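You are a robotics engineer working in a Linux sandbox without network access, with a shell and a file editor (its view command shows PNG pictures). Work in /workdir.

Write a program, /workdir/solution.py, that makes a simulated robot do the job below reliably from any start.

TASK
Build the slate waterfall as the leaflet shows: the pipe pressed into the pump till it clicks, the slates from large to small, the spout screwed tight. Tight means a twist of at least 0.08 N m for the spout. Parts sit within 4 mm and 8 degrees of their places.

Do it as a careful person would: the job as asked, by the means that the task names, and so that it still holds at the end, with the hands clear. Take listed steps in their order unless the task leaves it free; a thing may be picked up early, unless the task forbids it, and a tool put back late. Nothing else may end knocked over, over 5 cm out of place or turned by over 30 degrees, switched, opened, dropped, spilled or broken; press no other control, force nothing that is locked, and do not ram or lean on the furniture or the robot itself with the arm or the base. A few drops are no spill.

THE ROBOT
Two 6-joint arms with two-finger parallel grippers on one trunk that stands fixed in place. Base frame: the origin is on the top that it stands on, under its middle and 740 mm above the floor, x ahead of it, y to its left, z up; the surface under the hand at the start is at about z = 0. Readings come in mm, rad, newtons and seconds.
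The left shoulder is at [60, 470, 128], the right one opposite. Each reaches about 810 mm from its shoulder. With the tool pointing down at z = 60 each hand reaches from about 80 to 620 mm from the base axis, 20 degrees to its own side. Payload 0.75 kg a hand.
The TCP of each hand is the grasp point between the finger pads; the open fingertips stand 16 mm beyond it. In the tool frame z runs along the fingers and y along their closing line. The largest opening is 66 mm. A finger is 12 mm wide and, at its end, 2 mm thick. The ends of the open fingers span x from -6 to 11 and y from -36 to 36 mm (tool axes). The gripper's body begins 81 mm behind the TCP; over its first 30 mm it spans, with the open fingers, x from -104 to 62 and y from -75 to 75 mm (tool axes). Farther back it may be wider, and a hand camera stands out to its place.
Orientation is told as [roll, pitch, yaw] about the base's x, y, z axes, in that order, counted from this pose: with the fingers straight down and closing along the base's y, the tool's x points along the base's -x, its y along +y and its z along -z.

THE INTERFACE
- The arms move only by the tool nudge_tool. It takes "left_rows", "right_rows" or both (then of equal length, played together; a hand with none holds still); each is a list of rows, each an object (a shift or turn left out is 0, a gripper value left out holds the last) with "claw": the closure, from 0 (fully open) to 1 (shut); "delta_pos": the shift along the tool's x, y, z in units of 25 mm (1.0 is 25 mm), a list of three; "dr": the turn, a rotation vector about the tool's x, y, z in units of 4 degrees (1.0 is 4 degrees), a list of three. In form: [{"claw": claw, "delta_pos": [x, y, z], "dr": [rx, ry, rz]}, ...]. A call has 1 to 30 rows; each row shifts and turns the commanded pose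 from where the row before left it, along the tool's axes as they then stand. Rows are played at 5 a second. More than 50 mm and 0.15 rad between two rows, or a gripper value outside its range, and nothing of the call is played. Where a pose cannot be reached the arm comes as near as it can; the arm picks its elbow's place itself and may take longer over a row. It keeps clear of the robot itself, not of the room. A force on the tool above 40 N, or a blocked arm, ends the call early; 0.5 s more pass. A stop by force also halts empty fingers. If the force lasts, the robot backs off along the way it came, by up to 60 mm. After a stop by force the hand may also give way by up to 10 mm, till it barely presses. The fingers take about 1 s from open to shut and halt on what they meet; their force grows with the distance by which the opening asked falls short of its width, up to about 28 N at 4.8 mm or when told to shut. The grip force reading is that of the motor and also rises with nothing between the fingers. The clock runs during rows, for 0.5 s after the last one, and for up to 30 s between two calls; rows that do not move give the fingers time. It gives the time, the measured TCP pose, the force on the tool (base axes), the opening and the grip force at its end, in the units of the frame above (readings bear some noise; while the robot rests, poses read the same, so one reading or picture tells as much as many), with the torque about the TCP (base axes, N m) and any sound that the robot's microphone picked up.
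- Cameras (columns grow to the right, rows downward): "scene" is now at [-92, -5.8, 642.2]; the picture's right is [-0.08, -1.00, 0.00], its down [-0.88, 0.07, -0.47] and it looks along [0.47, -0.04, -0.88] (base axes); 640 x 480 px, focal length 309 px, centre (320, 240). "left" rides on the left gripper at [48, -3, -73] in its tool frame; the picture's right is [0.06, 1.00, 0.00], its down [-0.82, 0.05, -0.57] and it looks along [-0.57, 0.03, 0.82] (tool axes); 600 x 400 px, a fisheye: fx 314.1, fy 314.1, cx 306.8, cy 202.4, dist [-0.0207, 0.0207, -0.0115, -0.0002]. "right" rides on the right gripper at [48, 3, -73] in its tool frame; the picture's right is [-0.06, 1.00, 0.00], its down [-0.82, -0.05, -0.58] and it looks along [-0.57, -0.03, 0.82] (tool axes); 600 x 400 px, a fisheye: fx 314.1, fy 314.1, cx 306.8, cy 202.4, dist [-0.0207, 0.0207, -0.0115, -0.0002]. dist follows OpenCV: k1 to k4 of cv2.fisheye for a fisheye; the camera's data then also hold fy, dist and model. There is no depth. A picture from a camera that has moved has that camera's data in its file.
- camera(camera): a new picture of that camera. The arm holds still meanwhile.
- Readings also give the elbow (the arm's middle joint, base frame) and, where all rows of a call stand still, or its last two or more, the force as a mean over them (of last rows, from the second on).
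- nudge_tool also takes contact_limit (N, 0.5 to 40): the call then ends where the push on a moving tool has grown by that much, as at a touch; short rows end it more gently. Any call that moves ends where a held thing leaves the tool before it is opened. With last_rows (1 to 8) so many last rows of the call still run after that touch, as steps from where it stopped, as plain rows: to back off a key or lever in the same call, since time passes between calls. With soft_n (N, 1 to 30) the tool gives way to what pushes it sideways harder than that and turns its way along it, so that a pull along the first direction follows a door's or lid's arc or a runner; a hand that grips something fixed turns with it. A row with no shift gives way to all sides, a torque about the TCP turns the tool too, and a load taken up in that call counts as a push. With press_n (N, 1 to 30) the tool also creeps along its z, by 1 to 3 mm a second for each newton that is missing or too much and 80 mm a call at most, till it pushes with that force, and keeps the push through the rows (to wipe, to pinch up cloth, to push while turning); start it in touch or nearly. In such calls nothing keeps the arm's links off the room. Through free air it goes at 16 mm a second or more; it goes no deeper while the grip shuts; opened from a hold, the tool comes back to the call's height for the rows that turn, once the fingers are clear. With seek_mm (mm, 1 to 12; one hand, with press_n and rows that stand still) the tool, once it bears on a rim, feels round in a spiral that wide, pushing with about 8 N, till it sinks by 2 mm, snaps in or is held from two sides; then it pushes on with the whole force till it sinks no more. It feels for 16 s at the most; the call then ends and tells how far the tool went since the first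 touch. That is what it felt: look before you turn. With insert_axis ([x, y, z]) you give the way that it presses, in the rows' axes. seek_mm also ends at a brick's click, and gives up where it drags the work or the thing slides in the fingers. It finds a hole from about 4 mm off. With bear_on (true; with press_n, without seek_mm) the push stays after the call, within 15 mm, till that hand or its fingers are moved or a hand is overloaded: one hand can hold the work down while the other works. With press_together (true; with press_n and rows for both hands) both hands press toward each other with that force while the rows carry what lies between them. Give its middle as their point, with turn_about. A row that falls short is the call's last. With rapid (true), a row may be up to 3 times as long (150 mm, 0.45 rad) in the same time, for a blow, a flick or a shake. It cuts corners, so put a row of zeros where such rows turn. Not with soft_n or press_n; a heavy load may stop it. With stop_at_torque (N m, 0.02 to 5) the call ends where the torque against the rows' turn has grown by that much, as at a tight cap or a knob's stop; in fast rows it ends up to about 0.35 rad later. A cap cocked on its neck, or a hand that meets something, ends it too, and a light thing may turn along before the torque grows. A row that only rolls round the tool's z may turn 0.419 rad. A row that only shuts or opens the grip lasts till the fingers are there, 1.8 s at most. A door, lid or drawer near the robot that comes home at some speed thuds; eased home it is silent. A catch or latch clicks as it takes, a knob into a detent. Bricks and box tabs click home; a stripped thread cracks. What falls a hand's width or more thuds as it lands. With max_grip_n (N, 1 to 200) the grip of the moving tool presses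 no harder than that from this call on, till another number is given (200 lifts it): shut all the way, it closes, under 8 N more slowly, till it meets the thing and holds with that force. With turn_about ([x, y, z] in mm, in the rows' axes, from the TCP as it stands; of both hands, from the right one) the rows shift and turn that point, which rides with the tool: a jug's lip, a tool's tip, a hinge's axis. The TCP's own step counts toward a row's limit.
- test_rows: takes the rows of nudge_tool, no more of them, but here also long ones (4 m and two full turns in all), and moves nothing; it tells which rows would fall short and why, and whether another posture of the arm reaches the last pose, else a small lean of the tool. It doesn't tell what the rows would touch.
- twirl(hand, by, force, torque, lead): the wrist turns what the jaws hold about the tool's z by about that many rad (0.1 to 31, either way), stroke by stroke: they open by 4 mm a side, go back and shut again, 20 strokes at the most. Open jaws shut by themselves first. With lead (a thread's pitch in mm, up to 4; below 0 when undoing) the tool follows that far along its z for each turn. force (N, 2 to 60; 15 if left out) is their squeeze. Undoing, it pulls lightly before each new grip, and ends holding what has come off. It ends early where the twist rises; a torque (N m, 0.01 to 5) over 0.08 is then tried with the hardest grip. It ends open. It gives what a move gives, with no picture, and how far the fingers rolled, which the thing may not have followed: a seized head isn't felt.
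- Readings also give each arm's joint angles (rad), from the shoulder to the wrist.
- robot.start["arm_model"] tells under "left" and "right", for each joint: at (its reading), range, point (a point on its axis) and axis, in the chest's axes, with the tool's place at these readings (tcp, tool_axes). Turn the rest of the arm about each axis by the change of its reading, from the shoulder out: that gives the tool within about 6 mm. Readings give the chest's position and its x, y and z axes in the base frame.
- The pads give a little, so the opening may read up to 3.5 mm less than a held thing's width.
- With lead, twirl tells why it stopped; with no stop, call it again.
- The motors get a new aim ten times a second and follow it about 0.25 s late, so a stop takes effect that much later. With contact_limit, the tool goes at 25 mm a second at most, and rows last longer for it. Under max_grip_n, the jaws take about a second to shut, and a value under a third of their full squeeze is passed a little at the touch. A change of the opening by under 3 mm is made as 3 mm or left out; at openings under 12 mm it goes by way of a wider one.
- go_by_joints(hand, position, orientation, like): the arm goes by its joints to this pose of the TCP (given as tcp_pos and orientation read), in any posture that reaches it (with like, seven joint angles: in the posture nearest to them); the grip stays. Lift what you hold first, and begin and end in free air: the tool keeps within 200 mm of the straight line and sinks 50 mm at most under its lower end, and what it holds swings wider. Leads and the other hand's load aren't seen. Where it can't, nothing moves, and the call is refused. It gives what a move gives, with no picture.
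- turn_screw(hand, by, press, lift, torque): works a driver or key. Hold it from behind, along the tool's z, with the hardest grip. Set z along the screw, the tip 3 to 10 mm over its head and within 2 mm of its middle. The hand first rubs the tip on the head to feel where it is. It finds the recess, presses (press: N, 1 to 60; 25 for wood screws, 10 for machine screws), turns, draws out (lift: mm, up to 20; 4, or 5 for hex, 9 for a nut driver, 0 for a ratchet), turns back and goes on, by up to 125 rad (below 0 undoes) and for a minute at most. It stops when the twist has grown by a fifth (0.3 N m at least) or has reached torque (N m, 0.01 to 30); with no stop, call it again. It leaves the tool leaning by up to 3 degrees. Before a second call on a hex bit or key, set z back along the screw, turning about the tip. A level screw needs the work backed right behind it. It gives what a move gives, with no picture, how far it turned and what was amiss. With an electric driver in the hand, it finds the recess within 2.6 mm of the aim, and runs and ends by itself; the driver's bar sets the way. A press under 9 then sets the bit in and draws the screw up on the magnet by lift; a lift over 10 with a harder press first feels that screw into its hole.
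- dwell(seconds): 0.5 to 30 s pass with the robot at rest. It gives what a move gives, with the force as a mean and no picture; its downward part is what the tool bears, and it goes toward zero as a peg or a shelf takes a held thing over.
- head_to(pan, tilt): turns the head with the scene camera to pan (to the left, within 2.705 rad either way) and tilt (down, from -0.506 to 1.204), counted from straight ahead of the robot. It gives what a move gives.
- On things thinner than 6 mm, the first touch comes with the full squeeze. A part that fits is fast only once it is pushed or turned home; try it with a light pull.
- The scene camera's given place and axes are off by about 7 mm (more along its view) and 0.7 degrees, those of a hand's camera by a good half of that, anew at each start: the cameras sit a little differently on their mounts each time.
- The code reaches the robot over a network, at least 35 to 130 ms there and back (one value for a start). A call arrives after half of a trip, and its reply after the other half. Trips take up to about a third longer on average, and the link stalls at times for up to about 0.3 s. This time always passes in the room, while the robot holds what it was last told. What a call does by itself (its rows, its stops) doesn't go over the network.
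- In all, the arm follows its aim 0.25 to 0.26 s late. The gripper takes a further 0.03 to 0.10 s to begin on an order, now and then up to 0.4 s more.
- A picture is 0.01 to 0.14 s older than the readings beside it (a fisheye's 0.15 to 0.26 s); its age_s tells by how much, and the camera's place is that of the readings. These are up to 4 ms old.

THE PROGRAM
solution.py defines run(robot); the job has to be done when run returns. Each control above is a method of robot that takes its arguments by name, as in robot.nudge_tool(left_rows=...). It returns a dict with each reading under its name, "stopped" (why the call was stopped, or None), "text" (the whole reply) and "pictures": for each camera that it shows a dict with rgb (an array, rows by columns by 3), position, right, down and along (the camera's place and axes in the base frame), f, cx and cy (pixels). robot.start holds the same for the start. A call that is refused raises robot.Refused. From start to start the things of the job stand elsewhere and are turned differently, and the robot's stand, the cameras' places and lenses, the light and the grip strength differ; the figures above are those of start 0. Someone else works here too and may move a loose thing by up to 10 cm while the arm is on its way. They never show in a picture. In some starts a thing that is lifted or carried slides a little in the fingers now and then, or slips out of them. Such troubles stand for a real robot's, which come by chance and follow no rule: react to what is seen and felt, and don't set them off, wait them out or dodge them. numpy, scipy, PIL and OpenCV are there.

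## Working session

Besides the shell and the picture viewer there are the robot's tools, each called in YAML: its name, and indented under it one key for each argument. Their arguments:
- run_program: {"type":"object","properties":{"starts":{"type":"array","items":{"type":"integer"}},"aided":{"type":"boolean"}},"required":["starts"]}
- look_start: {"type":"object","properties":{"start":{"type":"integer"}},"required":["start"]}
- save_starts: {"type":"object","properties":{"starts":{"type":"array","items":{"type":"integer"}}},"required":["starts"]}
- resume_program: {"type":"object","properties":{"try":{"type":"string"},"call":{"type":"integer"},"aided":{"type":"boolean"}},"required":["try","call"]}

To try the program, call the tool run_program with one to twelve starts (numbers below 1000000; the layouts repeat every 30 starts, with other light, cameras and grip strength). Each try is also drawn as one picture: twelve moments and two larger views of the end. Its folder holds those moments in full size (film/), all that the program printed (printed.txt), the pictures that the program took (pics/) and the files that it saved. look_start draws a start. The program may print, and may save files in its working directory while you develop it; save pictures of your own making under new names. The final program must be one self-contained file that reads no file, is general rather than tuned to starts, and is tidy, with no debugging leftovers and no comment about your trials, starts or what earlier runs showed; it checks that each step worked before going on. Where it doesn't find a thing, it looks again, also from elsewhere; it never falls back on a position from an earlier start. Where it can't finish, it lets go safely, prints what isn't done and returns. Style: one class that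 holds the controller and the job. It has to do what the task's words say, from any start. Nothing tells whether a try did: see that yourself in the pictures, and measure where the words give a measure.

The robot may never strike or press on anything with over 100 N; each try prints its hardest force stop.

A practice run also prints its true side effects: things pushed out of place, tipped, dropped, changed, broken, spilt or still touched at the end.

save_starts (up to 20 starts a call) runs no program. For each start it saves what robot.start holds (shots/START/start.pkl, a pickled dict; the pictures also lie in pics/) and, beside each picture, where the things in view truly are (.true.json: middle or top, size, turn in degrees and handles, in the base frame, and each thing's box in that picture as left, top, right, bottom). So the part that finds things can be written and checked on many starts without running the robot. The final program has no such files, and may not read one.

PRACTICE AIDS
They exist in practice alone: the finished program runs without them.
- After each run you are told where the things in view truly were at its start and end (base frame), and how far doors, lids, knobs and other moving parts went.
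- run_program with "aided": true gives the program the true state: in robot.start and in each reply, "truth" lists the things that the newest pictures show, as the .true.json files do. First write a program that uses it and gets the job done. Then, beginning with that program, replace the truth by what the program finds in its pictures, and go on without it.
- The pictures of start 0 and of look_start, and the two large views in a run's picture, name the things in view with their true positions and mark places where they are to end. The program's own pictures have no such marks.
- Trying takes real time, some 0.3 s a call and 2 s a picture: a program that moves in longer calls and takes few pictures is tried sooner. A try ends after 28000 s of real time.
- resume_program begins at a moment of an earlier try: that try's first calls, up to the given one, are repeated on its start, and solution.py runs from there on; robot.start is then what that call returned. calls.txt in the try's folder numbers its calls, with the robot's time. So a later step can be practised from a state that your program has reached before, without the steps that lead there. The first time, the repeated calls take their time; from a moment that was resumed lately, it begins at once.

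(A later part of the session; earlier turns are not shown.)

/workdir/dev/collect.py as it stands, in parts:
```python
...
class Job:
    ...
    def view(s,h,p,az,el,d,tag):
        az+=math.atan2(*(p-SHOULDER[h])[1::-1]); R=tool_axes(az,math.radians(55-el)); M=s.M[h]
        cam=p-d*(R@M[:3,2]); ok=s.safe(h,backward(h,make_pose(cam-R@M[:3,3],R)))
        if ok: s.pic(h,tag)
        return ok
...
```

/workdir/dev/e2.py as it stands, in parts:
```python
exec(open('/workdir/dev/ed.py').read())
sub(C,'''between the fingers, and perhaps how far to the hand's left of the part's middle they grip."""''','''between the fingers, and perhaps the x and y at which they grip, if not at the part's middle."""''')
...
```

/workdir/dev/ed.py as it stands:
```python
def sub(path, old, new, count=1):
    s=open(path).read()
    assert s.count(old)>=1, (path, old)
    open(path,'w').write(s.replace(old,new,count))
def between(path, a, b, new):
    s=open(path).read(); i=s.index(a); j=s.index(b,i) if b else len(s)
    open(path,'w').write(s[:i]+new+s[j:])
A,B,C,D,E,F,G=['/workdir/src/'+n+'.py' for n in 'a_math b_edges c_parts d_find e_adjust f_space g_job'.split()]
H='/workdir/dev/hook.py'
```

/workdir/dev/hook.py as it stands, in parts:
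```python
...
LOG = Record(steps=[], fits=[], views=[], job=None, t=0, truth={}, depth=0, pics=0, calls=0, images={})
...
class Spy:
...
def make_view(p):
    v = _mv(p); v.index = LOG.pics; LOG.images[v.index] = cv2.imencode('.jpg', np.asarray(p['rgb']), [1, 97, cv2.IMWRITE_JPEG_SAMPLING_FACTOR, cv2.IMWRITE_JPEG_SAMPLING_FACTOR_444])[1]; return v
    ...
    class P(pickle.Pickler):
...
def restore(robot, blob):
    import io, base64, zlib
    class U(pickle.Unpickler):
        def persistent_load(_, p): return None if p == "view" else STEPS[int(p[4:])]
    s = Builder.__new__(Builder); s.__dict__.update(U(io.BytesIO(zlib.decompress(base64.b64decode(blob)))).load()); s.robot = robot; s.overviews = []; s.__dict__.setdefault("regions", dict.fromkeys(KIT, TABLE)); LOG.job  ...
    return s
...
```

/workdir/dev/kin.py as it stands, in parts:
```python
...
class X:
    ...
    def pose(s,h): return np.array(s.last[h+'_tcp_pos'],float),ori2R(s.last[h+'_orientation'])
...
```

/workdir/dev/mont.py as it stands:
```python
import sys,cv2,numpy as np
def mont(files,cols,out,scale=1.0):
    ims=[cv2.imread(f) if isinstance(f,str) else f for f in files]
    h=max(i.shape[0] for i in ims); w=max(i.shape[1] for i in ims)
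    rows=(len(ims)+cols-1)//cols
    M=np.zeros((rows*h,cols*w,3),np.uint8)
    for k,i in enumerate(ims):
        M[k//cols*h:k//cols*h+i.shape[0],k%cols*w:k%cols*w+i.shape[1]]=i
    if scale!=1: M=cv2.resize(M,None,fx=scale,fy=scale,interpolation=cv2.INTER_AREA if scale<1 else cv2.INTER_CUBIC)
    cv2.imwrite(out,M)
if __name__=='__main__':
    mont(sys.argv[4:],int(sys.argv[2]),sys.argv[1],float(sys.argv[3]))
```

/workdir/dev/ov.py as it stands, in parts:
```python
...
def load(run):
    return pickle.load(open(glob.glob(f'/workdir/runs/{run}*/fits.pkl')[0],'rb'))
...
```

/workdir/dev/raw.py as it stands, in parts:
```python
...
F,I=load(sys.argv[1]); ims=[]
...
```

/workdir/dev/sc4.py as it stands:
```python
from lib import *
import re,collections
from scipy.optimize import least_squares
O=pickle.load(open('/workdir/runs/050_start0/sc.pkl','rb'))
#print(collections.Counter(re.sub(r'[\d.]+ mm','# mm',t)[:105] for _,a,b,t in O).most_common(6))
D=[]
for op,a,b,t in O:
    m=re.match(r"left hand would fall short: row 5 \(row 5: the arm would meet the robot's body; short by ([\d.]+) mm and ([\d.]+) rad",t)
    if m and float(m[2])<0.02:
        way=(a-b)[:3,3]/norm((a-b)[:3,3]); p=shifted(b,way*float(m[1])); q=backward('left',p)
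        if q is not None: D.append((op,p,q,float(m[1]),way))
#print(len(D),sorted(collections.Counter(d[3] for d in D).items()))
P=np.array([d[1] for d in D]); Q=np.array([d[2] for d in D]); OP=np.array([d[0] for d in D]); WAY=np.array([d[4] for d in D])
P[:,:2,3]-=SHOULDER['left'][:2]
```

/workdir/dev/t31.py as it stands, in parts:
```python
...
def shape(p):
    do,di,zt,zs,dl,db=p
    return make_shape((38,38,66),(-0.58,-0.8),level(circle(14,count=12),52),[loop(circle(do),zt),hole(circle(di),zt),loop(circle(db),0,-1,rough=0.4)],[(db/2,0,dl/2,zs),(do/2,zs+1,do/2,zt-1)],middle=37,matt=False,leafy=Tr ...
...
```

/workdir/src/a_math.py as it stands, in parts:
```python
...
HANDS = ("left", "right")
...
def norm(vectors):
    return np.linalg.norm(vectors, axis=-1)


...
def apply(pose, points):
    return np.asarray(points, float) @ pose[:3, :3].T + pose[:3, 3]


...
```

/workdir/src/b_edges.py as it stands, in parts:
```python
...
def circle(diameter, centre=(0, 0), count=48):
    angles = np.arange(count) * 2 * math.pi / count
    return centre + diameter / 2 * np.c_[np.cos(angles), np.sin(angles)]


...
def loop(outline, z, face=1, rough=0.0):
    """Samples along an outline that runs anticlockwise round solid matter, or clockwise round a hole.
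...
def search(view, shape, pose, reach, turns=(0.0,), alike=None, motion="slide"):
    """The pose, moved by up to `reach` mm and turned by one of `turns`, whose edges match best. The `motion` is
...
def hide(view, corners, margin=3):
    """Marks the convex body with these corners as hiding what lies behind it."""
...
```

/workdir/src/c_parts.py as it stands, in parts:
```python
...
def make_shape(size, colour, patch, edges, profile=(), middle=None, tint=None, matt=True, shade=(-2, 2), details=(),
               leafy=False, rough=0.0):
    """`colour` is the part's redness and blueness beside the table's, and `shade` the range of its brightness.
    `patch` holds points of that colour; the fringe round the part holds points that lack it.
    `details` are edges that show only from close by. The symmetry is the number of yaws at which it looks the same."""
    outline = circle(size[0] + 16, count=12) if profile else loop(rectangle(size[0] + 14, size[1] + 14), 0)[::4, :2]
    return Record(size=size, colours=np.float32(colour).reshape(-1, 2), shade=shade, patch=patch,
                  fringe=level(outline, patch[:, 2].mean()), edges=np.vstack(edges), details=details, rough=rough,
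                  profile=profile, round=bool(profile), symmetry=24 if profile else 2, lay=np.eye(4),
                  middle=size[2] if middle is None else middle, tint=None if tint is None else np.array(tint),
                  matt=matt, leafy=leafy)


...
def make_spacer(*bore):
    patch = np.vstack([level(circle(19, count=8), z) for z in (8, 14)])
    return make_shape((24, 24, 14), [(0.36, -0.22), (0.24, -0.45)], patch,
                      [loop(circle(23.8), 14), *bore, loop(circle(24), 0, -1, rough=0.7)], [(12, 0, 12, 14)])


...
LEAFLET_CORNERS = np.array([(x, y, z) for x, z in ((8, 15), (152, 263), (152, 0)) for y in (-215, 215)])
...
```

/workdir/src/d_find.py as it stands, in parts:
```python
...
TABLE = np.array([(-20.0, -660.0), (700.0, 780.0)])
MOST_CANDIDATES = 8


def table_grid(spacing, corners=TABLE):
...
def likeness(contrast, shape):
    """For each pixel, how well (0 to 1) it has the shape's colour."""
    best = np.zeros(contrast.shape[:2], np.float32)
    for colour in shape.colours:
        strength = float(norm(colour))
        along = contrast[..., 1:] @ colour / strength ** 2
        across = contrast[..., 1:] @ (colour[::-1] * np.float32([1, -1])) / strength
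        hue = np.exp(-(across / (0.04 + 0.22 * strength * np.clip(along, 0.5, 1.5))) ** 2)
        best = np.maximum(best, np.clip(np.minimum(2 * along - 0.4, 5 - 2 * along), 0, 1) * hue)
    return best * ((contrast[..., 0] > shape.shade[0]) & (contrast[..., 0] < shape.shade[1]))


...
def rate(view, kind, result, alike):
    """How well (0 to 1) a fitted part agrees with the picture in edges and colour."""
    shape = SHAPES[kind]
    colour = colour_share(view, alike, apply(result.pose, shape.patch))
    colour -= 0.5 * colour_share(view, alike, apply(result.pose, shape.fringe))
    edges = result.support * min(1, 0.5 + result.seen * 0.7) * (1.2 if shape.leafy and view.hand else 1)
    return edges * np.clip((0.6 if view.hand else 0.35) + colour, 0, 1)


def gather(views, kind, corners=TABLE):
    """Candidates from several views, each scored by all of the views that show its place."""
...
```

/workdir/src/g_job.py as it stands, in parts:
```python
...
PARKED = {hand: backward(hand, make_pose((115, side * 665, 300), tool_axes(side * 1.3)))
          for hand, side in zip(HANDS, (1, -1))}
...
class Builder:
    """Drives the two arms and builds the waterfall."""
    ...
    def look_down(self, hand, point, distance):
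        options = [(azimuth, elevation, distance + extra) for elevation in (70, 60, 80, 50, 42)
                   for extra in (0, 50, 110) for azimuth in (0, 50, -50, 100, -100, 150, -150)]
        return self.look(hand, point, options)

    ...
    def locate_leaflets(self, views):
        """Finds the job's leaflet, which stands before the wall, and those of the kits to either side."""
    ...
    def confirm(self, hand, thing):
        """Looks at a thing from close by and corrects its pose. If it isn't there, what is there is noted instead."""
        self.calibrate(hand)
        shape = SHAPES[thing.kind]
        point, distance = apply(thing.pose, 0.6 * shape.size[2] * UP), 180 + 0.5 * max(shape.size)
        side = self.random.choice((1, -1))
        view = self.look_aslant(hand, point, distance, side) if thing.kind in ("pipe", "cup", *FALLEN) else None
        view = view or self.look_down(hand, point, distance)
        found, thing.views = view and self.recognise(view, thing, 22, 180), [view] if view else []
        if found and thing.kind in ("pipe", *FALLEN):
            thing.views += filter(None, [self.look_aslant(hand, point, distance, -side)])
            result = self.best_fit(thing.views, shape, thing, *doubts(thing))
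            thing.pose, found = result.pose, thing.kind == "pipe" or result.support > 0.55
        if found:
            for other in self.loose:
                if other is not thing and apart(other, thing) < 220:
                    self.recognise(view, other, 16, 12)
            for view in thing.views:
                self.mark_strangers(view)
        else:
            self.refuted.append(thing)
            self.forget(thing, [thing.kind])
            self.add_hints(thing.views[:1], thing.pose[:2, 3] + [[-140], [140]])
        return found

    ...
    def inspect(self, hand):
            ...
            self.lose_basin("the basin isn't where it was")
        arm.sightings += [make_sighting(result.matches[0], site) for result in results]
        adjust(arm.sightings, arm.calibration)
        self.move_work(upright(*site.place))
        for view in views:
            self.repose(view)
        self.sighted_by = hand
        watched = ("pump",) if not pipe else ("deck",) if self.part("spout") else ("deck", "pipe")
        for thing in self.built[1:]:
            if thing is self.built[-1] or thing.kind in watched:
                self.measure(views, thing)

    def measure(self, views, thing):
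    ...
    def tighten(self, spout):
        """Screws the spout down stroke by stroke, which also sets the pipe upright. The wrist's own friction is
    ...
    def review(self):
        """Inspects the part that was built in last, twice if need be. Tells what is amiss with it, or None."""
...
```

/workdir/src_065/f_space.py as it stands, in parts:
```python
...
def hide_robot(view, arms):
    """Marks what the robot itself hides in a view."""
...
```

View /workdir/view/a.png

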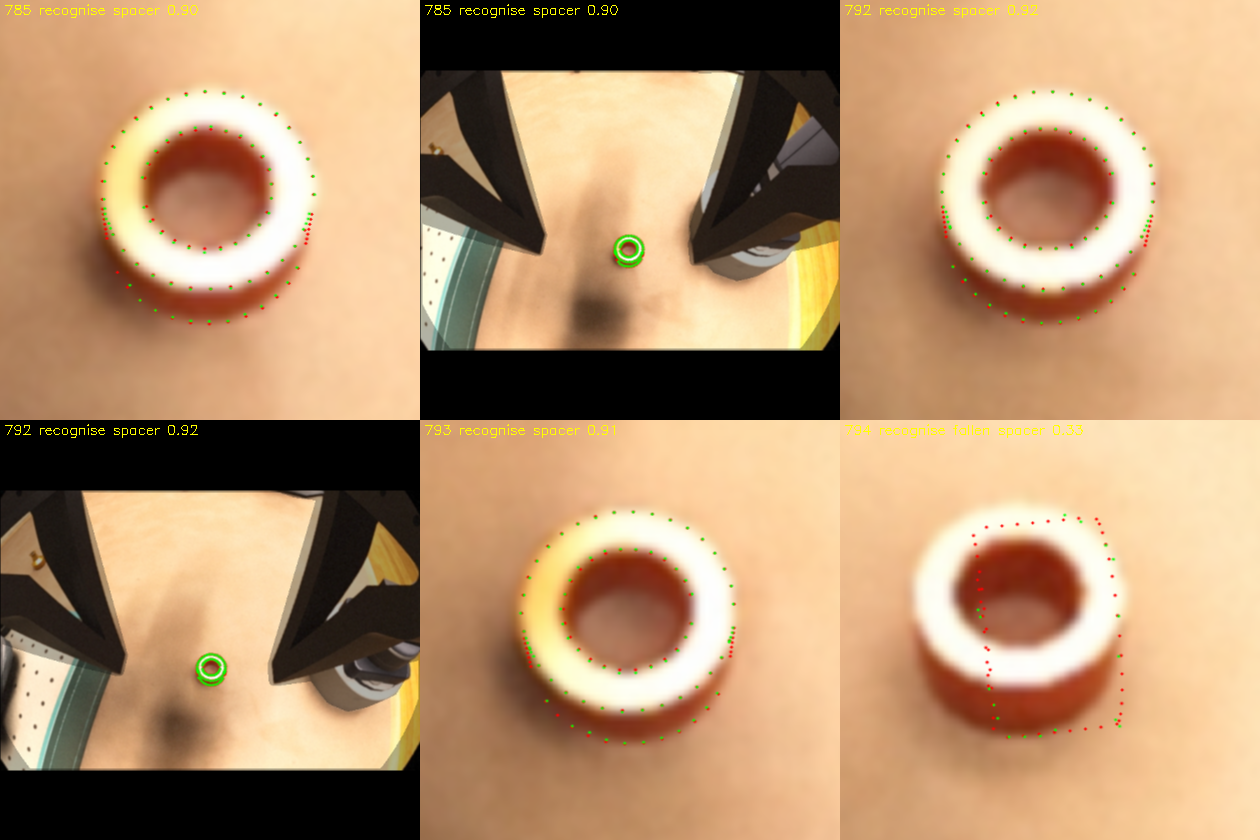

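```bash
cd /workdir/dev && cat lib.py raw.py; cat > t60.py <<'E'
from lib import *
import re,collections
rows=[]
for d in sorted(glob.glob('/workdir/runs/0[56]*')):
    if not os.path.exists(d+'/fits.pkl') or d.split('/')[-1][:3]<'052': continue
    try: F,I=pickle.load(open(d+'/fits.pkl','rb'))
    except Exception as e: continue
    for l in open(d+'/log.txt'):
        m=re.match(r' *(\d+) confirm -> (\w+) (\w+) ([a-z ]+) \((\S+) (\S+) .*\) (\S+) #(\d+)(.*)',l)
        if not m: continue
        t,ok,hand,kind,x,y,sc,n,rest=m.groups()
        c=[f for f in F[max(0,int(n)-70):int(n)+1] if f['who']=='recognise' and f['kind']==kind and abs(f['t']-int(t))<12]
        if not c: continue
        f=min(c,key=lambda f:norm(f['pose'][:2,3]-(float(x),float(y))))
        rows.append((ok,kind,f['support'],f['seen'],float(sc),d.split('/')[-1],n,rest.strip()[:50]))
print(len(rows))
for r in sorted([r for r in rows if r[0]!='True'],key=lambda r:-r[2])[:25]: print(r[0],r[1],'%.2f %.2f %.2f'%r[2:5],*r[5:])
by=collections.defaultdict(list)
for r in rows:
    if r[0]=='True': by[r[1]].append((r[2],r[4]-1))
for k,v in by.items():
    v=np.array(v); print(k,len(v),'support',np.percentile(v[:,0],[0,5,50]).round(2).tolist(),'score',np.percentile(v[:,1],[0,5,50]).round(2).tolist())
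E
python3 t60.py; ls ../runs/066_start211/pics | head -8
```

```text
import glob,pickle,sys
sys.path.insert(0,'/workdir/dev')
from mont import mont
for _f in sorted(glob.glob('/workdir/src/[a-z]_*.py')): exec(compile(open(_f).read(),_f,'exec'))
np.set_printoptions(precision=2,suppress=True,linewidth=170)
def truth_of(L):
    T={}
    for l in L:
        for t in l.get('truth',[]): T[(t['name'],tuple(t['centre']))]=t
    return list(T.values())
def tpose(t): return upright(t['centre'][0],t['centre'][1],t['foot_top_z'][0],math.radians(t['yaw']))
def draw(view,items,scale=1,crop=None):
    im=cv2.resize(np.uint8(np.clip(view.rgb[:,:,::-1]*(0.6+0.4*view.free[...,None]),0,255)),None,fx=scale,fy=scale,interpolation=cv2.INTER_CUBIC)
    for shape,pose,col in items:
        for u,v in visible_edges(view,shape,pose)[1]:
            if abs(u)<2000 and abs(v)<2000: cv2.circle(im,(int(((u+.5)*scale-.5)*16),int(((v+.5)*scale-.5)*16)),10,col,-1,cv2.LINE_AA,4)
    if crop is not None:
        c,r=crop; im=cv2.getRectSubPix(im,(int(2*r*scale),int(2*r*scale)),(float(c[0]*scale),float(c[1]*scale)))
    return np.ascontiguousarray(im[::-1,::-1]) if view.lens.dist is not None else im
def read_pose(r,h):
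    return make_pose(r[h+'_tcp_pos'],Rotation.from_euler('xyz',r[h+'_orientation']).as_matrix()@TOOL_DOWN)
def handview(l,mounts={}):
    h=list(l['pictures'])[0]; v=make_view(l['pictures'][h]); r=l['read']; P=read_pose(r,h)
    v.hand=h; v.mount=inverse(P)@v.pose; v.nominal=v.pose.copy()
    qj=np.delete(np.array(r[h+'_joint angles']),2)*JOINT_SIGN[h]
    c=[backward(h,P,f) for f in(False,True)]; v.q=min(c,key=lambda q:norm(q-qj)) if c[0] is not None else qj; v.qj=qj; v.width=r[h+'_grip_width']
    return v
def setcal(v,cal): v.pose=make_pose(*true_tool(v.hand,v.q,cal))@true_mount(v.mount,cal); return v
KIND={'waterfall basin':'basin','cordless pump':'pump','filter jacket':'jacket','basin deck':'deck','riser pipe':'pipe','plant cup':'cup'}
def kind(n): return KIND.get(n,n)
def draw(view,items,scale=1,crop=None,gamma=1):
    im=cv2.resize(np.uint8(255*np.clip(view.rgb[:,:,::-1].astype(np.float32)/255,0,1)**gamma*(0.6+0.4*view.free[...,None])),None,fx=scale,fy=scale,interpolation=cv2.INTER_CUBIC)
    for shape,pose,col in items:
        for u,v in visible_edges(view,shape,pose).uv:
            if abs(u)<2000 and abs(v)<2000: cv2.circle(im,(int(((u+.5)*scale-.5)*16),int(((v+.5)*scale-.5)*16)),10,col,-1,cv2.LINE_AA,4)
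    if crop is not None:
        c,r=crop; im=cv2.getRectSubPix(im,(int(2*r*scale),int(2*r*scale)),(float(c[0]*scale),float(c[1]*scale)))
    return np.ascontiguousarray(im[::-1,::-1]) if view.lens.dist is not None else im
from ov import *
# raw.py RUN n...: whole pictures of these fits
F,I=load(sys.argv[1]); ims=[]
for a in sys.argv[2:]:
    f=F[int(a)]; v=f['views'][-1]; im=cv2.imdecode(I[v[0]],1)[:,:,::-1]
    im=np.ascontiguousarray(im[::-1,::-1]); cv2.putText(im,'%s t%d'%(a,f['t']),(4,14),0,.5,(0,255,255)); ims.append(im)
mont(ims,min(3,len(ims)),'/workdir/view/a.png')
000_left.json
000_left.png
000_right.json
000_right.png
000_scene.json
000_scene.png
006_scene.json
006_scene.pngTraceback (most recent call last):
  File "/workdir/dev/t60.py", line 5, in <module>
    if not os.path.exists(d+'/fits.pkl') or d.split('/')[-1][:3]<'052': continue
           ^^
NameError: name 'os' is not defined. Did you forget to import 'os'?
```

```bash
cd /workdir/dev && sed -i 's/^import re,collections/import re,collections,os/' t60.py && python3 t60.py; python3 - <<'E'
import cv2,glob,numpy as np
fs=sorted(glob.glob('/workdir/runs/066_start211/pics/*scene.png')); print([f.split('/')[-1] for f in fs])
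a=[cv2.imread(f) for f in fs[1:7]]
cv2.imwrite('/workdir/view/a.png',np.vstack([np.hstack(a[:2]),np.hstack(a[3:5])]))
E
```

```text
803
False spacer 0.92 1.00 0.65 066_start211 792 true spacer [138.0, 33.0, 7.0] y-59
False spacer 0.91 1.00 0.60 066_start211 793 true spacer [138.0, 33.0, 7.0] y-59
False spacer 0.90 1.00 0.90 066_start211 785 true spacer [103.0, 35.0, 7.0] y-63
False fallen pipe 0.60 0.77 1.54 059_start199 31 
False fallen pipe 0.54 0.79 0.52 059_start199 3 
False pipe 0.48 1.00 0.61 053_start159 120 true riser pipe [222.0, 423.0, 84.0] y-101
False pipe 0.48 1.00 0.58 053_start159 122 true riser pipe [222.0, 423.0, 84.0] y-101
False pipe 0.45 1.00 1.53 053_start159 79 true riser pipe [222.0, 423.0, 84.0] y-101
False fallen pipe 0.45 0.80 0.48 059_start199 5 
False jacket 0.44 1.00 0.98 053_start179 46 
False fallen pipe 0.43 1.00 0.48 059_start199 8 
False pump 0.43 1.00 0.61 066_start197 57 
False fallen pipe 0.43 1.00 0.49 059_start199 4 
False pipe 0.43 1.00 0.61 053_start159 124 true riser pipe [222.0, 423.0, 84.0] y-101
False pipe 0.42 1.00 0.54 053_start159 123 true riser pipe [222.0, 423.0, 84.0] y-101
False fallen pipe 0.41 0.82 0.59 059_start199 32 
False pipe 0.41 1.00 0.68 053_start159 132 true riser pipe [222.0, 423.0, 84.0] y-101
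False pipe 0.41 1.00 0.49 053_start159 133 true riser pipe [222.0, 423.0, 84.0] y-101
False fallen spacer 0.41 1.00 0.46 066_start211 799 true spacer [138.0, 33.0, 7.0] y-59
False fallen pipe 0.40 0.93 0.57 059_start199 0 
False fallen pipe 0.40 0.93 0.53 059_start199 1 
False spacer 0.40 1.00 0.50 055_start151 755 true cottage roof [250.0, -390.0, 16.0] y-90
False fallen pipe 0.40 1.00 0.59 059_start199 6 
False spacer 0.39 1.00 0.47 066_start211 783 
False largest slate 0.38 0.41 0.51 065_start206 376 
pump 38 support [0.87, 0.89, 0.95] score [0.87, 0.89, 0.95]
jacket 43 support [0.87, 0.89, 0.96] score [0.87, 0.89, 0.96]
pipe 69 support [0.53, 0.76, 0.88] score [0.53, 0.69, 0.82]
deck 36 support [0.55, 0.96, 0.99] score [0.55, 0.96, 0.98]
cup 88 support [0.55, 0.64, 0.81] score [0.57, 0.69, 0.91]
largest slate 59 support [0.79, 0.81, 0.87] score [0.61, 0.8, 0.87]
spacer 146 support [0.76, 0.8, 0.87] score [0.5, 0.76, 0.86]
large slate 52 support [0.77, 0.79, 0.85] score [0.52, 0.78, 0.85]
middle slate 39 support [0.77, 0.79, 0.84] score [0.77, 0.79, 0.84]
small slate 49 support [0.75, 0.79, 0.83] score [0.54, 0.78, 0.83]
smallest slate 45 support [0.76, 0.78, 0.83] score [0.76, 0.78, 0.83]
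spout 41 support [0.86, 0.88, 0.91] score [0.72, 0.88, 0.91]
fallen pipe 1 support [0.83, 0.83, 0.83] score [0.68, 0.68, 0.68]
tipped cup 2 support [0.73, 0.73, 0.78] score [0.71, 0.72, 0.76]
fallen spacer 1 support [0.88, 0.88, 0.88] score [0.79, 0.79, 0.79]
fallen spout 1 support [0.87, 0.87, 0.87] score [0.78, 0.78, 0.78]
['000_scene.png', '006_scene.png', '009_scene.png', '012_scene.png', '1356_scene.png', '1359_scene.png', '1362_scene.png', '1441_scene.png', '1444_scene.png', '1447_scene.png', '1643_scene.png', '1646_scene.png', '1649_scene.png', '1741_scene.png', '1744_scene.png', '1747_scene.png']
```

View /workdir/view/a.png

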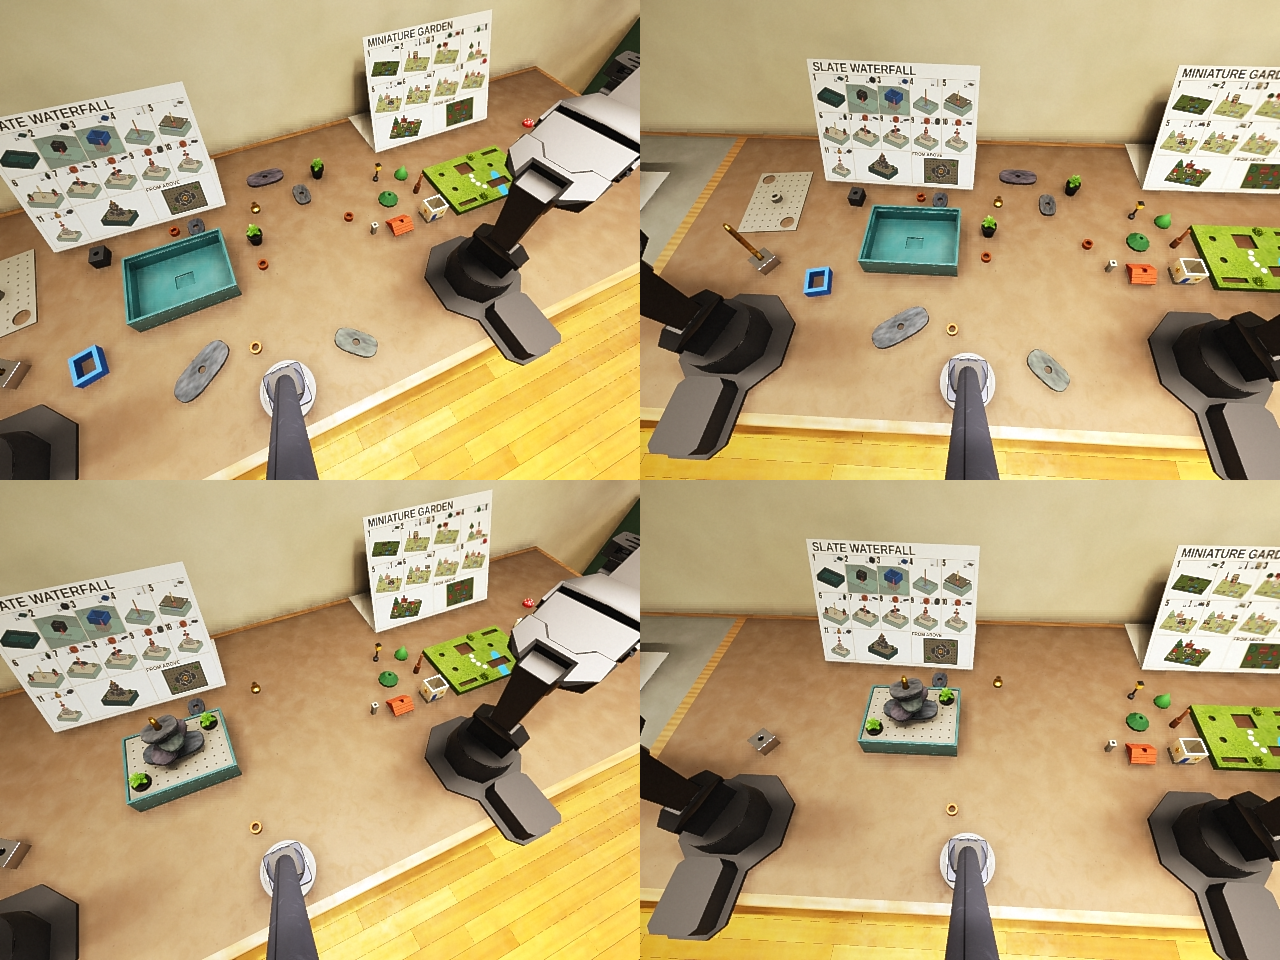

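```bash
cd /workdir/dev && ls -t sc*.py | head -3; cat sc8.py; cat sc7.py | head -40; head -c 600 ../runs/066_start211/pics/009_scene.json; ls ../runs/066_start211/pics | grep -c true
```

```text
sc8.py
sc7.py
sc6.py
from sc4 import *
rng=np.random.default_rng(0)
def sdf(c,r):
    x,y,z=c[...,0],np.abs(c[...,1]),c[...,2]
    flat=np.max([x-r[0],y-r[0],x*math.cos(r[1]/100)+y*math.sin(r[1]/100)-r[2]],0)
    return np.stack([np.maximum(flat,z-r[3]),np.maximum(np.hypot(x,y)-r[4],z-r[5])],-1)
KF,KH=3,3
def gap(x,P=P,OP=OP):
    F=x[:3*KF].reshape(KF,3); H=x[3*KF:3*(KF+KH)].reshape(KH,3); r=x[3*(KF+KH):]
    F=np.vstack([np.linspace(F[0],F[1],3),np.linspace(F[1],F[2],4)[1:]])
    B=np.repeat(np.vstack([F,F*(-1,1,1),H])[None],len(P),0); B[:,:2*len(F),1]+=OP[:,None]/2; B=np.concatenate([B,B*(1,-1,1)],1)
    c=P[:,None,:3,3]+np.einsum('nij,nkj->nki',P[:,:3,:3],B)
    return sdf(c,r)
best=None
for trial in range(8):
    x0=np.r_[np.array([(6,5,18),(20,23,-10),(30,31,-58),(18,88,-83),(64,15,-90),(-110,17,-117)]).ravel(),[105,110,102,95,45,170]]+rng.normal(size=3*(KF+KH)+6)*5
    f=lambda x:np.r_[gap(x).min((1,2))*np.where(P[:,2,3]<100,1,0.3),(x-x0)*0.03]
    s=least_squares(f,x0,loss='soft_l1',f_scale=2,max_nfev=80); e=gap(s.x).min((1,2))
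    print(np.percentile(e,[1,5,25,50,75,95,99]).round(1),s.cost)
    if best is None or s.cost<best.cost: best=s
x=best.x; K=KF+KH; print(x[:3*K].reshape(K,3).round(),x[3*K:].round()); G=gap(x)
e=G.min((1,2)); print(e[OP==66].mean(),e[OP==30].mean(),np.percentile(e[P[:,2,3]<40],[1,5,25,50,75,95,99]).round(1))
for name,boxes in (('dome',SHOULDER_DOMES),('post',[make_post(60,470,230,90,-50),make_post(60,470,110,180)])):
    e=np.array([gaps(*arm_balls('left',q,hand_balls(o)),boxes).min() for q,o in zip(Q,OP)]); print(name,np.percentile(e[P[:,2,3]<40],[1,5,25,50,75,95,99]).round(1),np.percentile(e,[1,5,25,50,75,95,99]).round(1))
from sc4 import *
rng=np.random.default_rng(0)
def sdf(c,r):
    x,y,z=c[...,0],np.abs(c[...,1]),c[...,2]
    flat=np.max([x-r[0],y-r[1],x*math.cos(r[2]/100)+y*math.sin(r[2]/100)-r[3]],0)
    b=np.stack([flat,z-r[4]],-1); g1=norm(np.maximum(b,0))+np.minimum(b.max(-1),0)
    b=np.stack([np.hypot(x,y)-r[5],z-r[6]],-1); g2=norm(np.maximum(b,0))+np.minimum(b.max(-1),0)
    return np.stack([g1,g2],-1)
KF,KH=6,4
def gap(x,P=P,OP=OP):
    F=x[:4*KF].reshape(KF,4); H=x[4*KF:4*(KF+KH)].reshape(KH,4); r=x[4*(KF+KH):]
    B=np.repeat(np.vstack([F,H])[None],len(P),0); B[:,:KF,1]+=OP[:,None]/2; B=np.concatenate([B,B*(1,-1,1,1)],1)
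    c=P[:,None,:3,3]+np.einsum('nij,nkj->nki',P[:,:3,:3],B[...,:3])
    return sdf(c,r)-B[...,3,None]
best=None
for trial in range(6):
    x0=np.r_[np.array([(0,1,14,3),(0,4,-6,8),(10,7,-30,12),(-8,7,-30,12),(15,20,-62,18),(-10,15,-62,18),(1,54,-102,25),(51,0,-78,16),(-80,0,-125,28),(0,27,-145,34)]).ravel(),[108,110,70,120,85,55,170]]+rng.normal(size=4*(KF+KH)+7)*4
    f=lambda x:np.r_[gap(x).min((1,2)),(x-x0)*0.03]
    s=least_squares(f,x0,loss='soft_l1',f_scale=2,max_nfev=60); e=gap(s.x).min((1,2))
    print(np.percentile(e,[1,5,25,50,75,95,99]).round(1),s.cost)
    if best is None or s.cost<best.cost: best=s
x=best.x; K=KF+KH; print(x[:4*K].reshape(K,4).round(),x[4*K:].round()); G=gap(x); a,b=np.unravel_index(G.reshape(len(G),-1).argmin(1),G.shape[1:]); print(collections.Counter(zip((a%K).tolist(),b.tolist())))
e=G.min((1,2)); print(e[OP==66].mean(),e[OP==30].mean(),np.percentile(e[P[:,2,3]<40],[1,5,25,50,75,95,99]).round(1))
{"position": [-86.0, 3.8, 647.9], "right": [0.0511, -0.9987, 0.0], "down": [-0.8403, -0.043, -0.5403], "along": [0.5396, 0.0276, -0.8414], "f": 307.6, "cx": 320.0, "cy": 240.0, "age_s": 0.096}0
```

```bash
cd /workdir && python3 - <<'E'
exec(open('/workdir/dev/ed.py').read())
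sub(C,'''               leafy=False, rough=0.0):''','''               leafy=False, rough=0.0, shiny=False):''')
sub(C,'''                  matt=matt, leafy=leafy)''','''                  matt=matt, leafy=leafy, shiny=shiny)''')
sub(C,'''loop(circle(24), 0, -1, rough=0.7)], [(12, 0, 12, 14)])''','''loop(circle(24), 0, -1, rough=0.7)], [(12, 0, 12, 14)],
                      shiny=True)''')
sub(D,'''    """For each pixel, how well (0 to 1) it has the shape's colour."""
    best = np.zeros(contrast.shape[:2], np.float32)
''','''    """For each pixel, how well (0 to 1) it has the shape's colour. A shiny part may show a glare instead."""
    best = np.clip(GL[0] * (contrast[..., 0] - GL[1]), 0, GL[2] * shape.shiny)
''')
sub(D,'''MOST_CANDIDATES = 8
''','''MOST_CANDIDATES = 8
GL = [5, 0.1, 0.7]
''')
sub(D,'''    """How well (0 to 1) a fitted part agrees with the picture in edges and colour."""''','''    """How well (0 to 1) a fitted part agrees with the picture in edges and colour. From close by, clear edges do."""''')
sub(D,'''    return edges * np.clip((0.6 if view.hand else 0.35) + colour, 0, 1)''','''    if view.hand and result.support * result.seen > 0.75:
        return edges
    return edges * np.clip((0.6 if view.hand else 0.35) + colour, 0, 1)''')
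E
cat > dev/t61.py <<'E'
from lib import *
import re,os,json
from multiprocessing import Pool
from PIL import Image
def one(d):
    fs=sorted(glob.glob(d+'/pics/0*_scene.png'))[1:4]
    if len(fs)<3 or not os.path.exists(d+'/log.txt') or not fs[0].endswith('006_scene.png'): return
    T=[]; lf=None; puts=[]
    for l in open(d+'/log.txt'):
        m=re.search(r'confirm -> True \w+ spacer \((\S+) (\S+)',l)
        if m:
            p=np.array(m.groups(),float)
            if all(norm(p-t)>15 for t in T+puts): T.append(p)
        m=re.search(r'put_down \((\S+) (\S+)',l)
        if m: puts.append(np.array(m.groups(),float))
    if len(T)!=4: return
    V=[]
    arms={h:Record(q=PARKED[h],calibration=np.zeros(19),opening=66) for h in HANDS}
    for f in fs:
        p=json.load(open(f[:-3]+'json')); p['rgb']=np.array(Image.open(f).convert('RGB')); V.append(make_view(p)); hide_robot(V[-1],arms)
    b=Builder.__new__(Builder); b.leaflets=[]; b.locate_leaflets(V)
    for v in V:
        for l in b.leaflets: hide(v,apply(l.pose,LEAFLET_CORNERS),1)
    out=[]
    for g in ([5,.1,0],[5,.1,.7],[8,.05,.8]):
        GL[:]=g; H=gather(V,'spacer')
        tr=sorted(max([h.score for h in H if norm(h.pose[:2,3]-t)<25],default=0) for t in T)
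        fa=sorted([h.score for h in H if all(norm(h.pose[:2,3]-t)>=25 for t in T)])[::-1][:2]
        out.append(' '.join('%.2f'%x for x in tr[:2])+' / '+' '.join('%.2f'%x for x in fa))
    return d.split('/')[-1]+'  '+'  |  '.join(out)
with Pool(2) as P:
    for r in P.imap(one,[d for d in sorted(glob.glob('/workdir/runs/0[56]*')) if d.split('/')[-1][:3]>='052']):
        if r: print(r)
E
cd dev; time python3 t61.py
```

```text
055_start151  0.00 0.75 / 0.51 0.49  |  0.00 0.75 / 0.51 0.49  |  0.00 0.72 / 0.50 0.46
055_start165  0.75 0.77 / 0.47 0.42  |  0.75 0.77 / 0.47 0.41  |  0.63 0.75 / 0.54 0.46
065_start208  0.80 0.80 / 0.42 0.32  |  0.80 0.80 / 0.42 0.36  |  0.80 0.80 / 0.44 0.44
066_start197  0.60 0.68 / 0.48 0.46  |  0.00 0.00 / 0.48 0.46  |  0.00 0.00 / 0.50 0.47
real	0m3.227s
user	0m5.953s
sys	0m0.143s
```

```bash
cd /workdir/dev && sed -i "s/ or not fs\[0\].endswith('006_scene.png')//; s/fs=sorted(glob.glob(d+'\/pics\/0\*_scene.png'))\[1:4\]/fs=sorted(glob.glob(d+'\/pics\/0[012]?_scene.png'))[1:4]/; s/if len(T)!=4: return/if len(T)<3: return/" t61.py && time python3 t61.py; grep "confirm -> True.*spacer" ../runs/066_start211/log.txt ../runs/065_start207/log.txt | head -12; ls ../runs/065_start207/pics | head -14
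```

```text
053_start150  0.71 0.74 / 0.51 0.51  |  0.71 0.74 / 0.51 0.45  |  0.71 0.74 / 0.43 0.43
053_start152  0.52 0.86 / 0.60 0.56  |  0.00 0.86 / 0.55 0.50  |  0.00 0.77 / 0.55 0.49
053_start153  0.72 0.72 / 0.69 0.45  |  0.72 0.72 / 0.69 0.45  |  0.72 0.72 / 0.69 0.37
053_start154  0.52 0.68 / 0.48 0.43  |  0.00 0.63 / 0.44 0.43  |  0.00 0.59 / 0.45 0.44
053_start155  0.69 0.69 / 0.76 0.73  |  0.69 0.69 / 0.76 0.73  |  0.69 0.69 / 0.76 0.73
053_start179  0.50 0.71 / 0.61 0.55  |  0.00 0.00 / 0.61 0.52  |  0.00 0.00 / 0.61 0.50
055_start151  0.00 0.75 / 0.51 0.49  |  0.00 0.75 / 0.51 0.49  |  0.00 0.72 / 0.50 0.46
055_start159  0.00 0.79 / 0.78 0.61  |  0.00 0.72 / 0.78 0.61  |  0.00 0.00 / 0.68 0.61
055_start160  0.73 0.74 / 0.42 0.41  |  0.00 0.73 / 0.43 0.42  |  0.00 0.73 / 0.45 0.42
055_start161  0.71 0.75 / 0.36 0.31  |  0.71 0.75 / 0.36 0.33  |  0.70 0.75 / 0.40 0.35
055_start162  0.70 0.72 / 0.41 0.40  |  0.69 0.72 / 0.40 0.38  |  0.69 0.72 / 0.41 0.39
055_start165  0.75 0.77 / 0.47 0.42  |  0.75 0.77 / 0.47 0.41  |  0.63 0.75 / 0.54 0.46
056_start162  0.00 0.61 / 0.41 0.40  |  0.00 0.60 / 0.41 0.39  |  0.00 0.59 / 0.42 0.38
056_start193  0.78 0.84 / 0.53 0.40  |  0.78 0.84 / 0.45 0.43  |  0.78 0.84 / 0.49 0.45
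056_start194  0.70 0.76 / 0.54 0.47  |  0.70 0.76 / 0.54 0.40  |  0.64 0.70 / 0.41 0.40
056_start196  0.74 0.81 / 0.51 0.48  |  0.74 0.81 / 0.56 0.51  |  0.68 0.74 / 0.58 0.48
056_start199  0.00 0.00 / 0.87 0.87  |  0.00 0.00 / 0.87 0.87  |  0.00 0.00 / 0.87 0.87
056_start200  0.00 0.68 / 0.80 0.54  |  0.00 0.59 / 0.80 0.54  |  0.00 0.00 / 0.80 0.54
056_start201  0.73 0.76 / 0.41 0.38  |  0.77 0.90 / 0.42 0.41  |  0.00 0.78 / 0.47 0.46
065_start202  0.00 0.00 / 0.87 0.82  |  0.00 0.00 / 0.87 0.82  |  0.00 0.00 / 0.87 0.82
065_start203  0.54 0.60 / 0.55 0.51  |  0.00 0.00 / 0.55 0.51  |  0.00 0.00 / 0.50 0.47
065_start204  0.58 0.61 / 0.55 0.50  |  0.58 0.61 / 0.55 0.50  |  0.00 0.61 / 0.53 0.49
065_start206  0.76 0.76 / 0.45 0.40  |  0.76 0.76 / 0.39 0.39  |  0.76 0.76 / 0.39 0.38
065_start207  0.61 0.78 / 0.59 0.52  |  0.67 0.71 / 0.59 0.59  |  0.00 0.00 / 0.59 0.52
065_start208  0.80 0.80 / 0.42 0.32  |  0.80 0.80 / 0.42 0.36  |  0.80 0.80 / 0.44 0.44
065_start209  0.46 0.84 / 0.59 0.50  |  0.00 0.00 / 0.59 0.50  |  0.00 0.00 / 0.52 0.45
066_start188  0.67 0.77 / 0.35 0.34  |  0.67 0.77 / 0.39 0.35  |  0.61 0.67 / 0.44 0.38
066_start191  0.73 0.76 / 0.37 0.36  |  0.73 0.76 / 0.37 0.36  |  0.73 0.76 / 0.35 0.30
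066_start197  0.60 0.68 / 0.48 0.46  |  0.00 0.00 / 0.48 0.46  |  0.00 0.00 / 0.50 0.47
066_start211  0.00 0.00 / 0.53 0.44  |  0.00 0.00 / 0.53 0.42  |  0.00 0.00 / 0.53 0.41
066_start213  0.64 0.69 / 0.57 0.56  |  0.00 0.64 / 0.57 0.56  |  0.00 0.00 / 0.57 0.56
066_start214  0.51 0.77 / 0.59 0.49  |  0.51 0.77 / 0.59 0.48  |  0.00 0.77 / 0.48 0.45
../runs/066_start211/log.txt: 809 confirm -> True right spacer (281.8 -32.3 0.0 y0.0 t0.0) 1.87 #466 true spacer [280.0, -36.0, 7.0] y-157
../runs/066_start211/log.txt:1030 confirm -> True right spacer (330.0 -280.6 0.0 y0.0 t0.0) 1.87 #578 true spacer [327.0, -284.0, 7.0] y-16
../runs/066_start211/log.txt:1326 confirm -> True left spacer (461.0 148.8 0.0 y0.0 t0.0) 1.91 #676 true spacer [461.0, 141.0, 7.0] y38
../runs/066_start211/log.txt:2012 confirm -> True left spacer (105.0 36.4 0.0 y0.0 t0.0) 1.57 #787 true spacer [103.0, 35.0, 7.0] y-63
../runs/066_start211/log.txt:2345 confirm -> True left spacer (140.1 35.5 0.0 y0.0 t0.0) 1.50 #800 true spacer [138.0, 33.0, 7.0] y-59
../runs/065_start207/log.txt: 823 confirm -> True right spacer (230.3 -277.6 0.0 y0.0 t0.0) 1.89 #486 true spacer [233.0, -280.0, 7.0] y16
../runs/065_start207/log.txt: 964 confirm -> True right spacer (388.4 -285.8 0.0 y0.0 t0.0) 1.89 #565 true spacer [390.0, -290.0, 7.0] y171
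../runs/065_start207/log.txt:1100 confirm -> True right spacer (466.0 -395.5 0.0 y0.0 t0.0) 1.89 #640 true spacer [467.0, -400.0, 7.0] y117
../runs/065_start207/log.txt:1230 confirm -> True right spacer (335.3 -436.8 0.0 y0.0 t0.0) 1.89 #715 true spacer [336.0, -440.0, 7.0] y-174
000_left.json
000_left.png
000_right.json
000_right.png
000_scene.json
000_scene.png
007_scene.json
007_scene.png
010_scene.json
010_scene.png
013_scene.json
013_scene.png
017_right.json
017_right.png
real	0m23.308s
user	0m45.262s
sys	0m0.418s
```

```bash
cd /workdir/dev && python3 - <<'E'
s=open('t61.py').read()
s=s.replace("for g in ([5,.1,0],[5,.1,.7],[8,.05,.8]):\n        GL[:]=g;","for g,mc in (([5,.1,0],8),([5,.1,0],16),([5,.15,.6],24)):\n        globals()['MOST_CANDIDATES']=mc; GL[:]=g;").replace('<25','<40').replace('>=25','>=40')
open('t61.py','w').write(s)
E
time python3 t61.py
```

```text
053_start150  0.71 0.74 / 0.51 0.51  |  0.71 0.74 / 0.51 0.51  |  0.71 0.74 / 0.51 0.51
053_start152  0.52 0.86 / 0.60 0.56  |  0.52 0.86 / 0.60 0.56  |  0.52 0.86 / 0.60 0.52
053_start153  0.72 0.72 / 0.45 0.41  |  0.72 0.72 / 0.45 0.41  |  0.72 0.72 / 0.45 0.41
053_start154  0.52 0.68 / 0.48 0.43  |  0.52 0.68 / 0.48 0.43  |  0.52 0.68 / 0.48 0.43
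053_start155  0.73 0.76 / 0.51 0.46  |  0.73 0.76 / 0.51 0.46  |  0.73 0.76 / 0.51 0.46
053_start179  0.50 0.71 / 0.61 0.55  |  0.50 0.71 / 0.61 0.55  |  0.00 0.50 / 0.61 0.55
055_start151  0.00 0.75 / 0.51 0.49  |  0.00 0.75 / 0.51 0.49  |  0.00 0.75 / 0.51 0.49
055_start159  0.78 0.79 / 0.61 0.48  |  0.78 0.79 / 0.61 0.48  |  0.79 0.81 / 0.61 0.49
055_start160  0.73 0.74 / 0.42 0.41  |  0.73 0.74 / 0.42 0.41  |  0.66 0.73 / 0.42 0.41
055_start161  0.71 0.75 / 0.36 0.31  |  0.71 0.75 / 0.36 0.31  |  0.71 0.75 / 0.36 0.31
055_start162  0.70 0.72 / 0.41 0.40  |  0.70 0.72 / 0.41 0.40  |  0.69 0.72 / 0.40 0.39
055_start165  0.75 0.77 / 0.47 0.42  |  0.75 0.77 / 0.47 0.42  |  0.75 0.77 / 0.47 0.42
056_start162  0.00 0.61 / 0.41 0.40  |  0.00 0.61 / 0.41 0.40  |  0.00 0.61 / 0.41 0.40
056_start193  0.78 0.84 / 0.53 0.40  |  0.78 0.84 / 0.53 0.40  |  0.78 0.84 / 0.53 0.40
056_start194  0.70 0.76 / 0.54 0.47  |  0.70 0.76 / 0.54 0.47  |  0.70 0.76 / 0.54 0.40
056_start196  0.74 0.81 / 0.51 0.48  |  0.74 0.81 / 0.51 0.48  |  0.74 0.81 / 0.51 0.48
056_start199  0.83 0.83 / 0.50 0.48  |  0.83 0.83 / 0.50 0.48  |  0.83 0.83 / 0.50 0.48
056_start200  0.00 0.69 / 0.54 0.52  |  0.00 0.69 / 0.54 0.52  |  0.00 0.69 / 0.54 0.52
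056_start201  0.73 0.76 / 0.41 0.38  |  0.73 0.76 / 0.41 0.38  |  0.76 0.89 / 0.41 0.34
065_start202  0.80 0.82 / 0.37 0.36  |  0.80 0.82 / 0.37 0.36  |  0.80 0.82 / 0.37 0.36
065_start203  0.54 0.60 / 0.55 0.51  |  0.54 0.60 / 0.55 0.51  |  0.54 0.60 / 0.55 0.51
065_start204  0.58 0.61 / 0.55 0.50  |  0.58 0.61 / 0.55 0.50  |  0.58 0.61 / 0.55 0.50
065_start206  0.76 0.76 / 0.45 0.40  |  0.76 0.76 / 0.45 0.40  |  0.76 0.76 / 0.45 0.40
065_start207  0.61 0.78 / 0.59 0.52  |  0.61 0.78 / 0.59 0.52  |  0.61 0.78 / 0.59 0.52
065_start208  0.80 0.80 / 0.42 0.32  |  0.80 0.80 / 0.42 0.32  |  0.80 0.80 / 0.42 0.33
065_start209  0.46 0.84 / 0.59 0.50  |  0.46 0.84 / 0.59 0.50  |  0.46 0.81 / 0.59 0.50
066_start188  0.67 0.77 / 0.35 0.34  |  0.67 0.77 / 0.35 0.34  |  0.67 0.77 / 0.35 0.34
066_start191  0.73 0.76 / 0.37 0.36  |  0.73 0.76 / 0.37 0.36  |  0.73 0.76 / 0.37 0.36
066_start197  0.60 0.68 / 0.48 0.46  |  0.60 0.68 / 0.48 0.46  |  0.60 0.67 / 0.48 0.46
066_start211  0.00 0.00 / 0.53 0.44  |  0.00 0.00 / 0.53 0.44  |  0.00 0.00 / 0.53 0.44
066_start213  0.64 0.69 / 0.57 0.56  |  0.64 0.69 / 0.57 0.56  |  0.60 0.64 / 0.57 0.56
066_start214  0.51 0.77 / 0.59 0.49  |  0.51 0.77 / 0.59 0.49  |  0.51 0.77 / 0.59 0.49
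real	0m22.744s
user	0m44.154s
sys	0m0.499s
```

```bash
cd /workdir && python3 - <<'E'
exec(open('/workdir/dev/ed.py').read())
sub(C,'''               leafy=False, rough=0.0, shiny=False):''','''               leafy=False, rough=0.0):''')
sub(C,'''                  matt=matt, leafy=leafy, shiny=shiny)''','''                  matt=matt, leafy=leafy)''')
sub(C,'''loop(circle(24), 0, -1, rough=0.7)], [(12, 0, 12, 14)],
                      shiny=True)''','''loop(circle(24), 0, -1, rough=0.7)], [(12, 0, 12, 14)])''')
sub(D,'''    """For each pixel, how well (0 to 1) it has the shape's colour. A shiny part may show a glare instead."""
    best = np.clip(GL[0] * (contrast[..., 0] - GL[1]), 0, GL[2] * shape.shiny)
''','''    """For each pixel, how well (0 to 1) it has the shape's colour."""
    best = np.zeros(contrast.shape[:2], np.float32)
''')
sub(D,'''GL = [5, 0.1, 0.7]
''','')
sub(D,'''    """How well (0 to 1) a fitted part agrees with the picture in edges and colour. From close by, clear edges do."""''',
'''    """How well (0 to 1) a fitted part agrees with the picture in edges and colour.
    From close by, clear edges are enough, since a glare may hide the colour."""''')
sub(G,'''        options = [(azimuth, elevation, distance + extra) for elevation in (70, 60, 80, 50, 42)
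''','''        """A picture from above, a little different each time."""
        aside, higher = self.random.uniform(-1, 1, 2) * (15, 5)
        options = [(azimuth + aside, elevation + higher, distance + extra) for elevation in (70, 60, 80, 50, 42)
''')
sub(G,'''            self.refuted.append(thing)
''','''            self.refuted.append(Record(kind=thing.kind, pose=thing.pose))
''')
sub(G,'''        for thing in self.built[1:]:
            if thing is self.built[-1] or thing.kind in watched:
''','''        for thing in self.built[1:]:
            thing.views = []
            if thing is self.built[-1] or thing.kind in watched:
''')
E
cat mkexp; cat dev/exp15.py | head -20; ls runs/066_start213/ck_tight*
cat > dev/exp16.py <<'E'
def _run(robot):
    s=restore(robot,BLOB); s.review()
    def tell(w):
        robot.camera(camera=s.plan.hand)
        T={t['name']:t for t in LOG.truth}
        print(w, [(T[k]['yaw'], T[k]['centre'][2]) for k in ('smallest slate','spout') if k in T], end='; ' if w=='swing' else '\n')
    sw,st=s.swing,s.stroke
    def swing(*a): sw(*a); tell('swing')
    def stroke(*a): r=st(*a); tell('stroke'); return r
    s.swing,s.stroke=swing,stroke
    s.tighten(s.built[-1])
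E
./mkexp runs/066_start213/ck_tight_*.pkl exp16.py
```

```text
#!/bin/bash
# mkexp checkpoint.pkl exp.py
cd /workdir; cat src/[a-z]_*.py dev/hook.py > solution.py
python3 -c "import sys,zlib,base64; print('BLOB=%r' % base64.b64encode(zlib.compress(open('$1','rb').read())).decode())" >> solution.py
cat dev/$2 >> solution.py; python3 -c "import solution"; echo $1
import re
def _run(robot):
    s = restore(robot, BLOB); hand = "left"; arm = s.arms[hand]
    def probe(poses, claw=1.0):
        q0 = backward(hand, poses[0])
        if q0 is None or not s.allowed(q0): return None
        P = [forward(hand, q) for q in np.linspace(arm.aim, q0, 7)[1:-1]] + poses
        rows = [dict(r, claw=claw) for r in s.rows_along(hand, P)]
        try: t = robot.test_rows(left_rows=rows)["text"]
        except robot.Refused as e: return str(e)[:40]
        m = re.search(r"row (\d+): the arm would meet", t)
        if not m: return "-" if "short" not in t else "?"
        return int(m.group(1)) - 6
    for z in (-70, -45, 0):
        out = []
        for h in range(0, 360, 15):
            for az in (60, 30, 90, 0):
                a = math.radians(az); d = np.array([math.cos(a), math.sin(a), 0]); ax = tool_axes(a + math.radians(h))
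                R = np.arange(165, 45, -5.0); P = [make_pose(r * d + z * UP, ax) for r in R]
                q = backward(hand, P[0])
runs/066_start213/ck_tight_1072.pkl
runs/066_start213/ck_tight_1072.pkl
```

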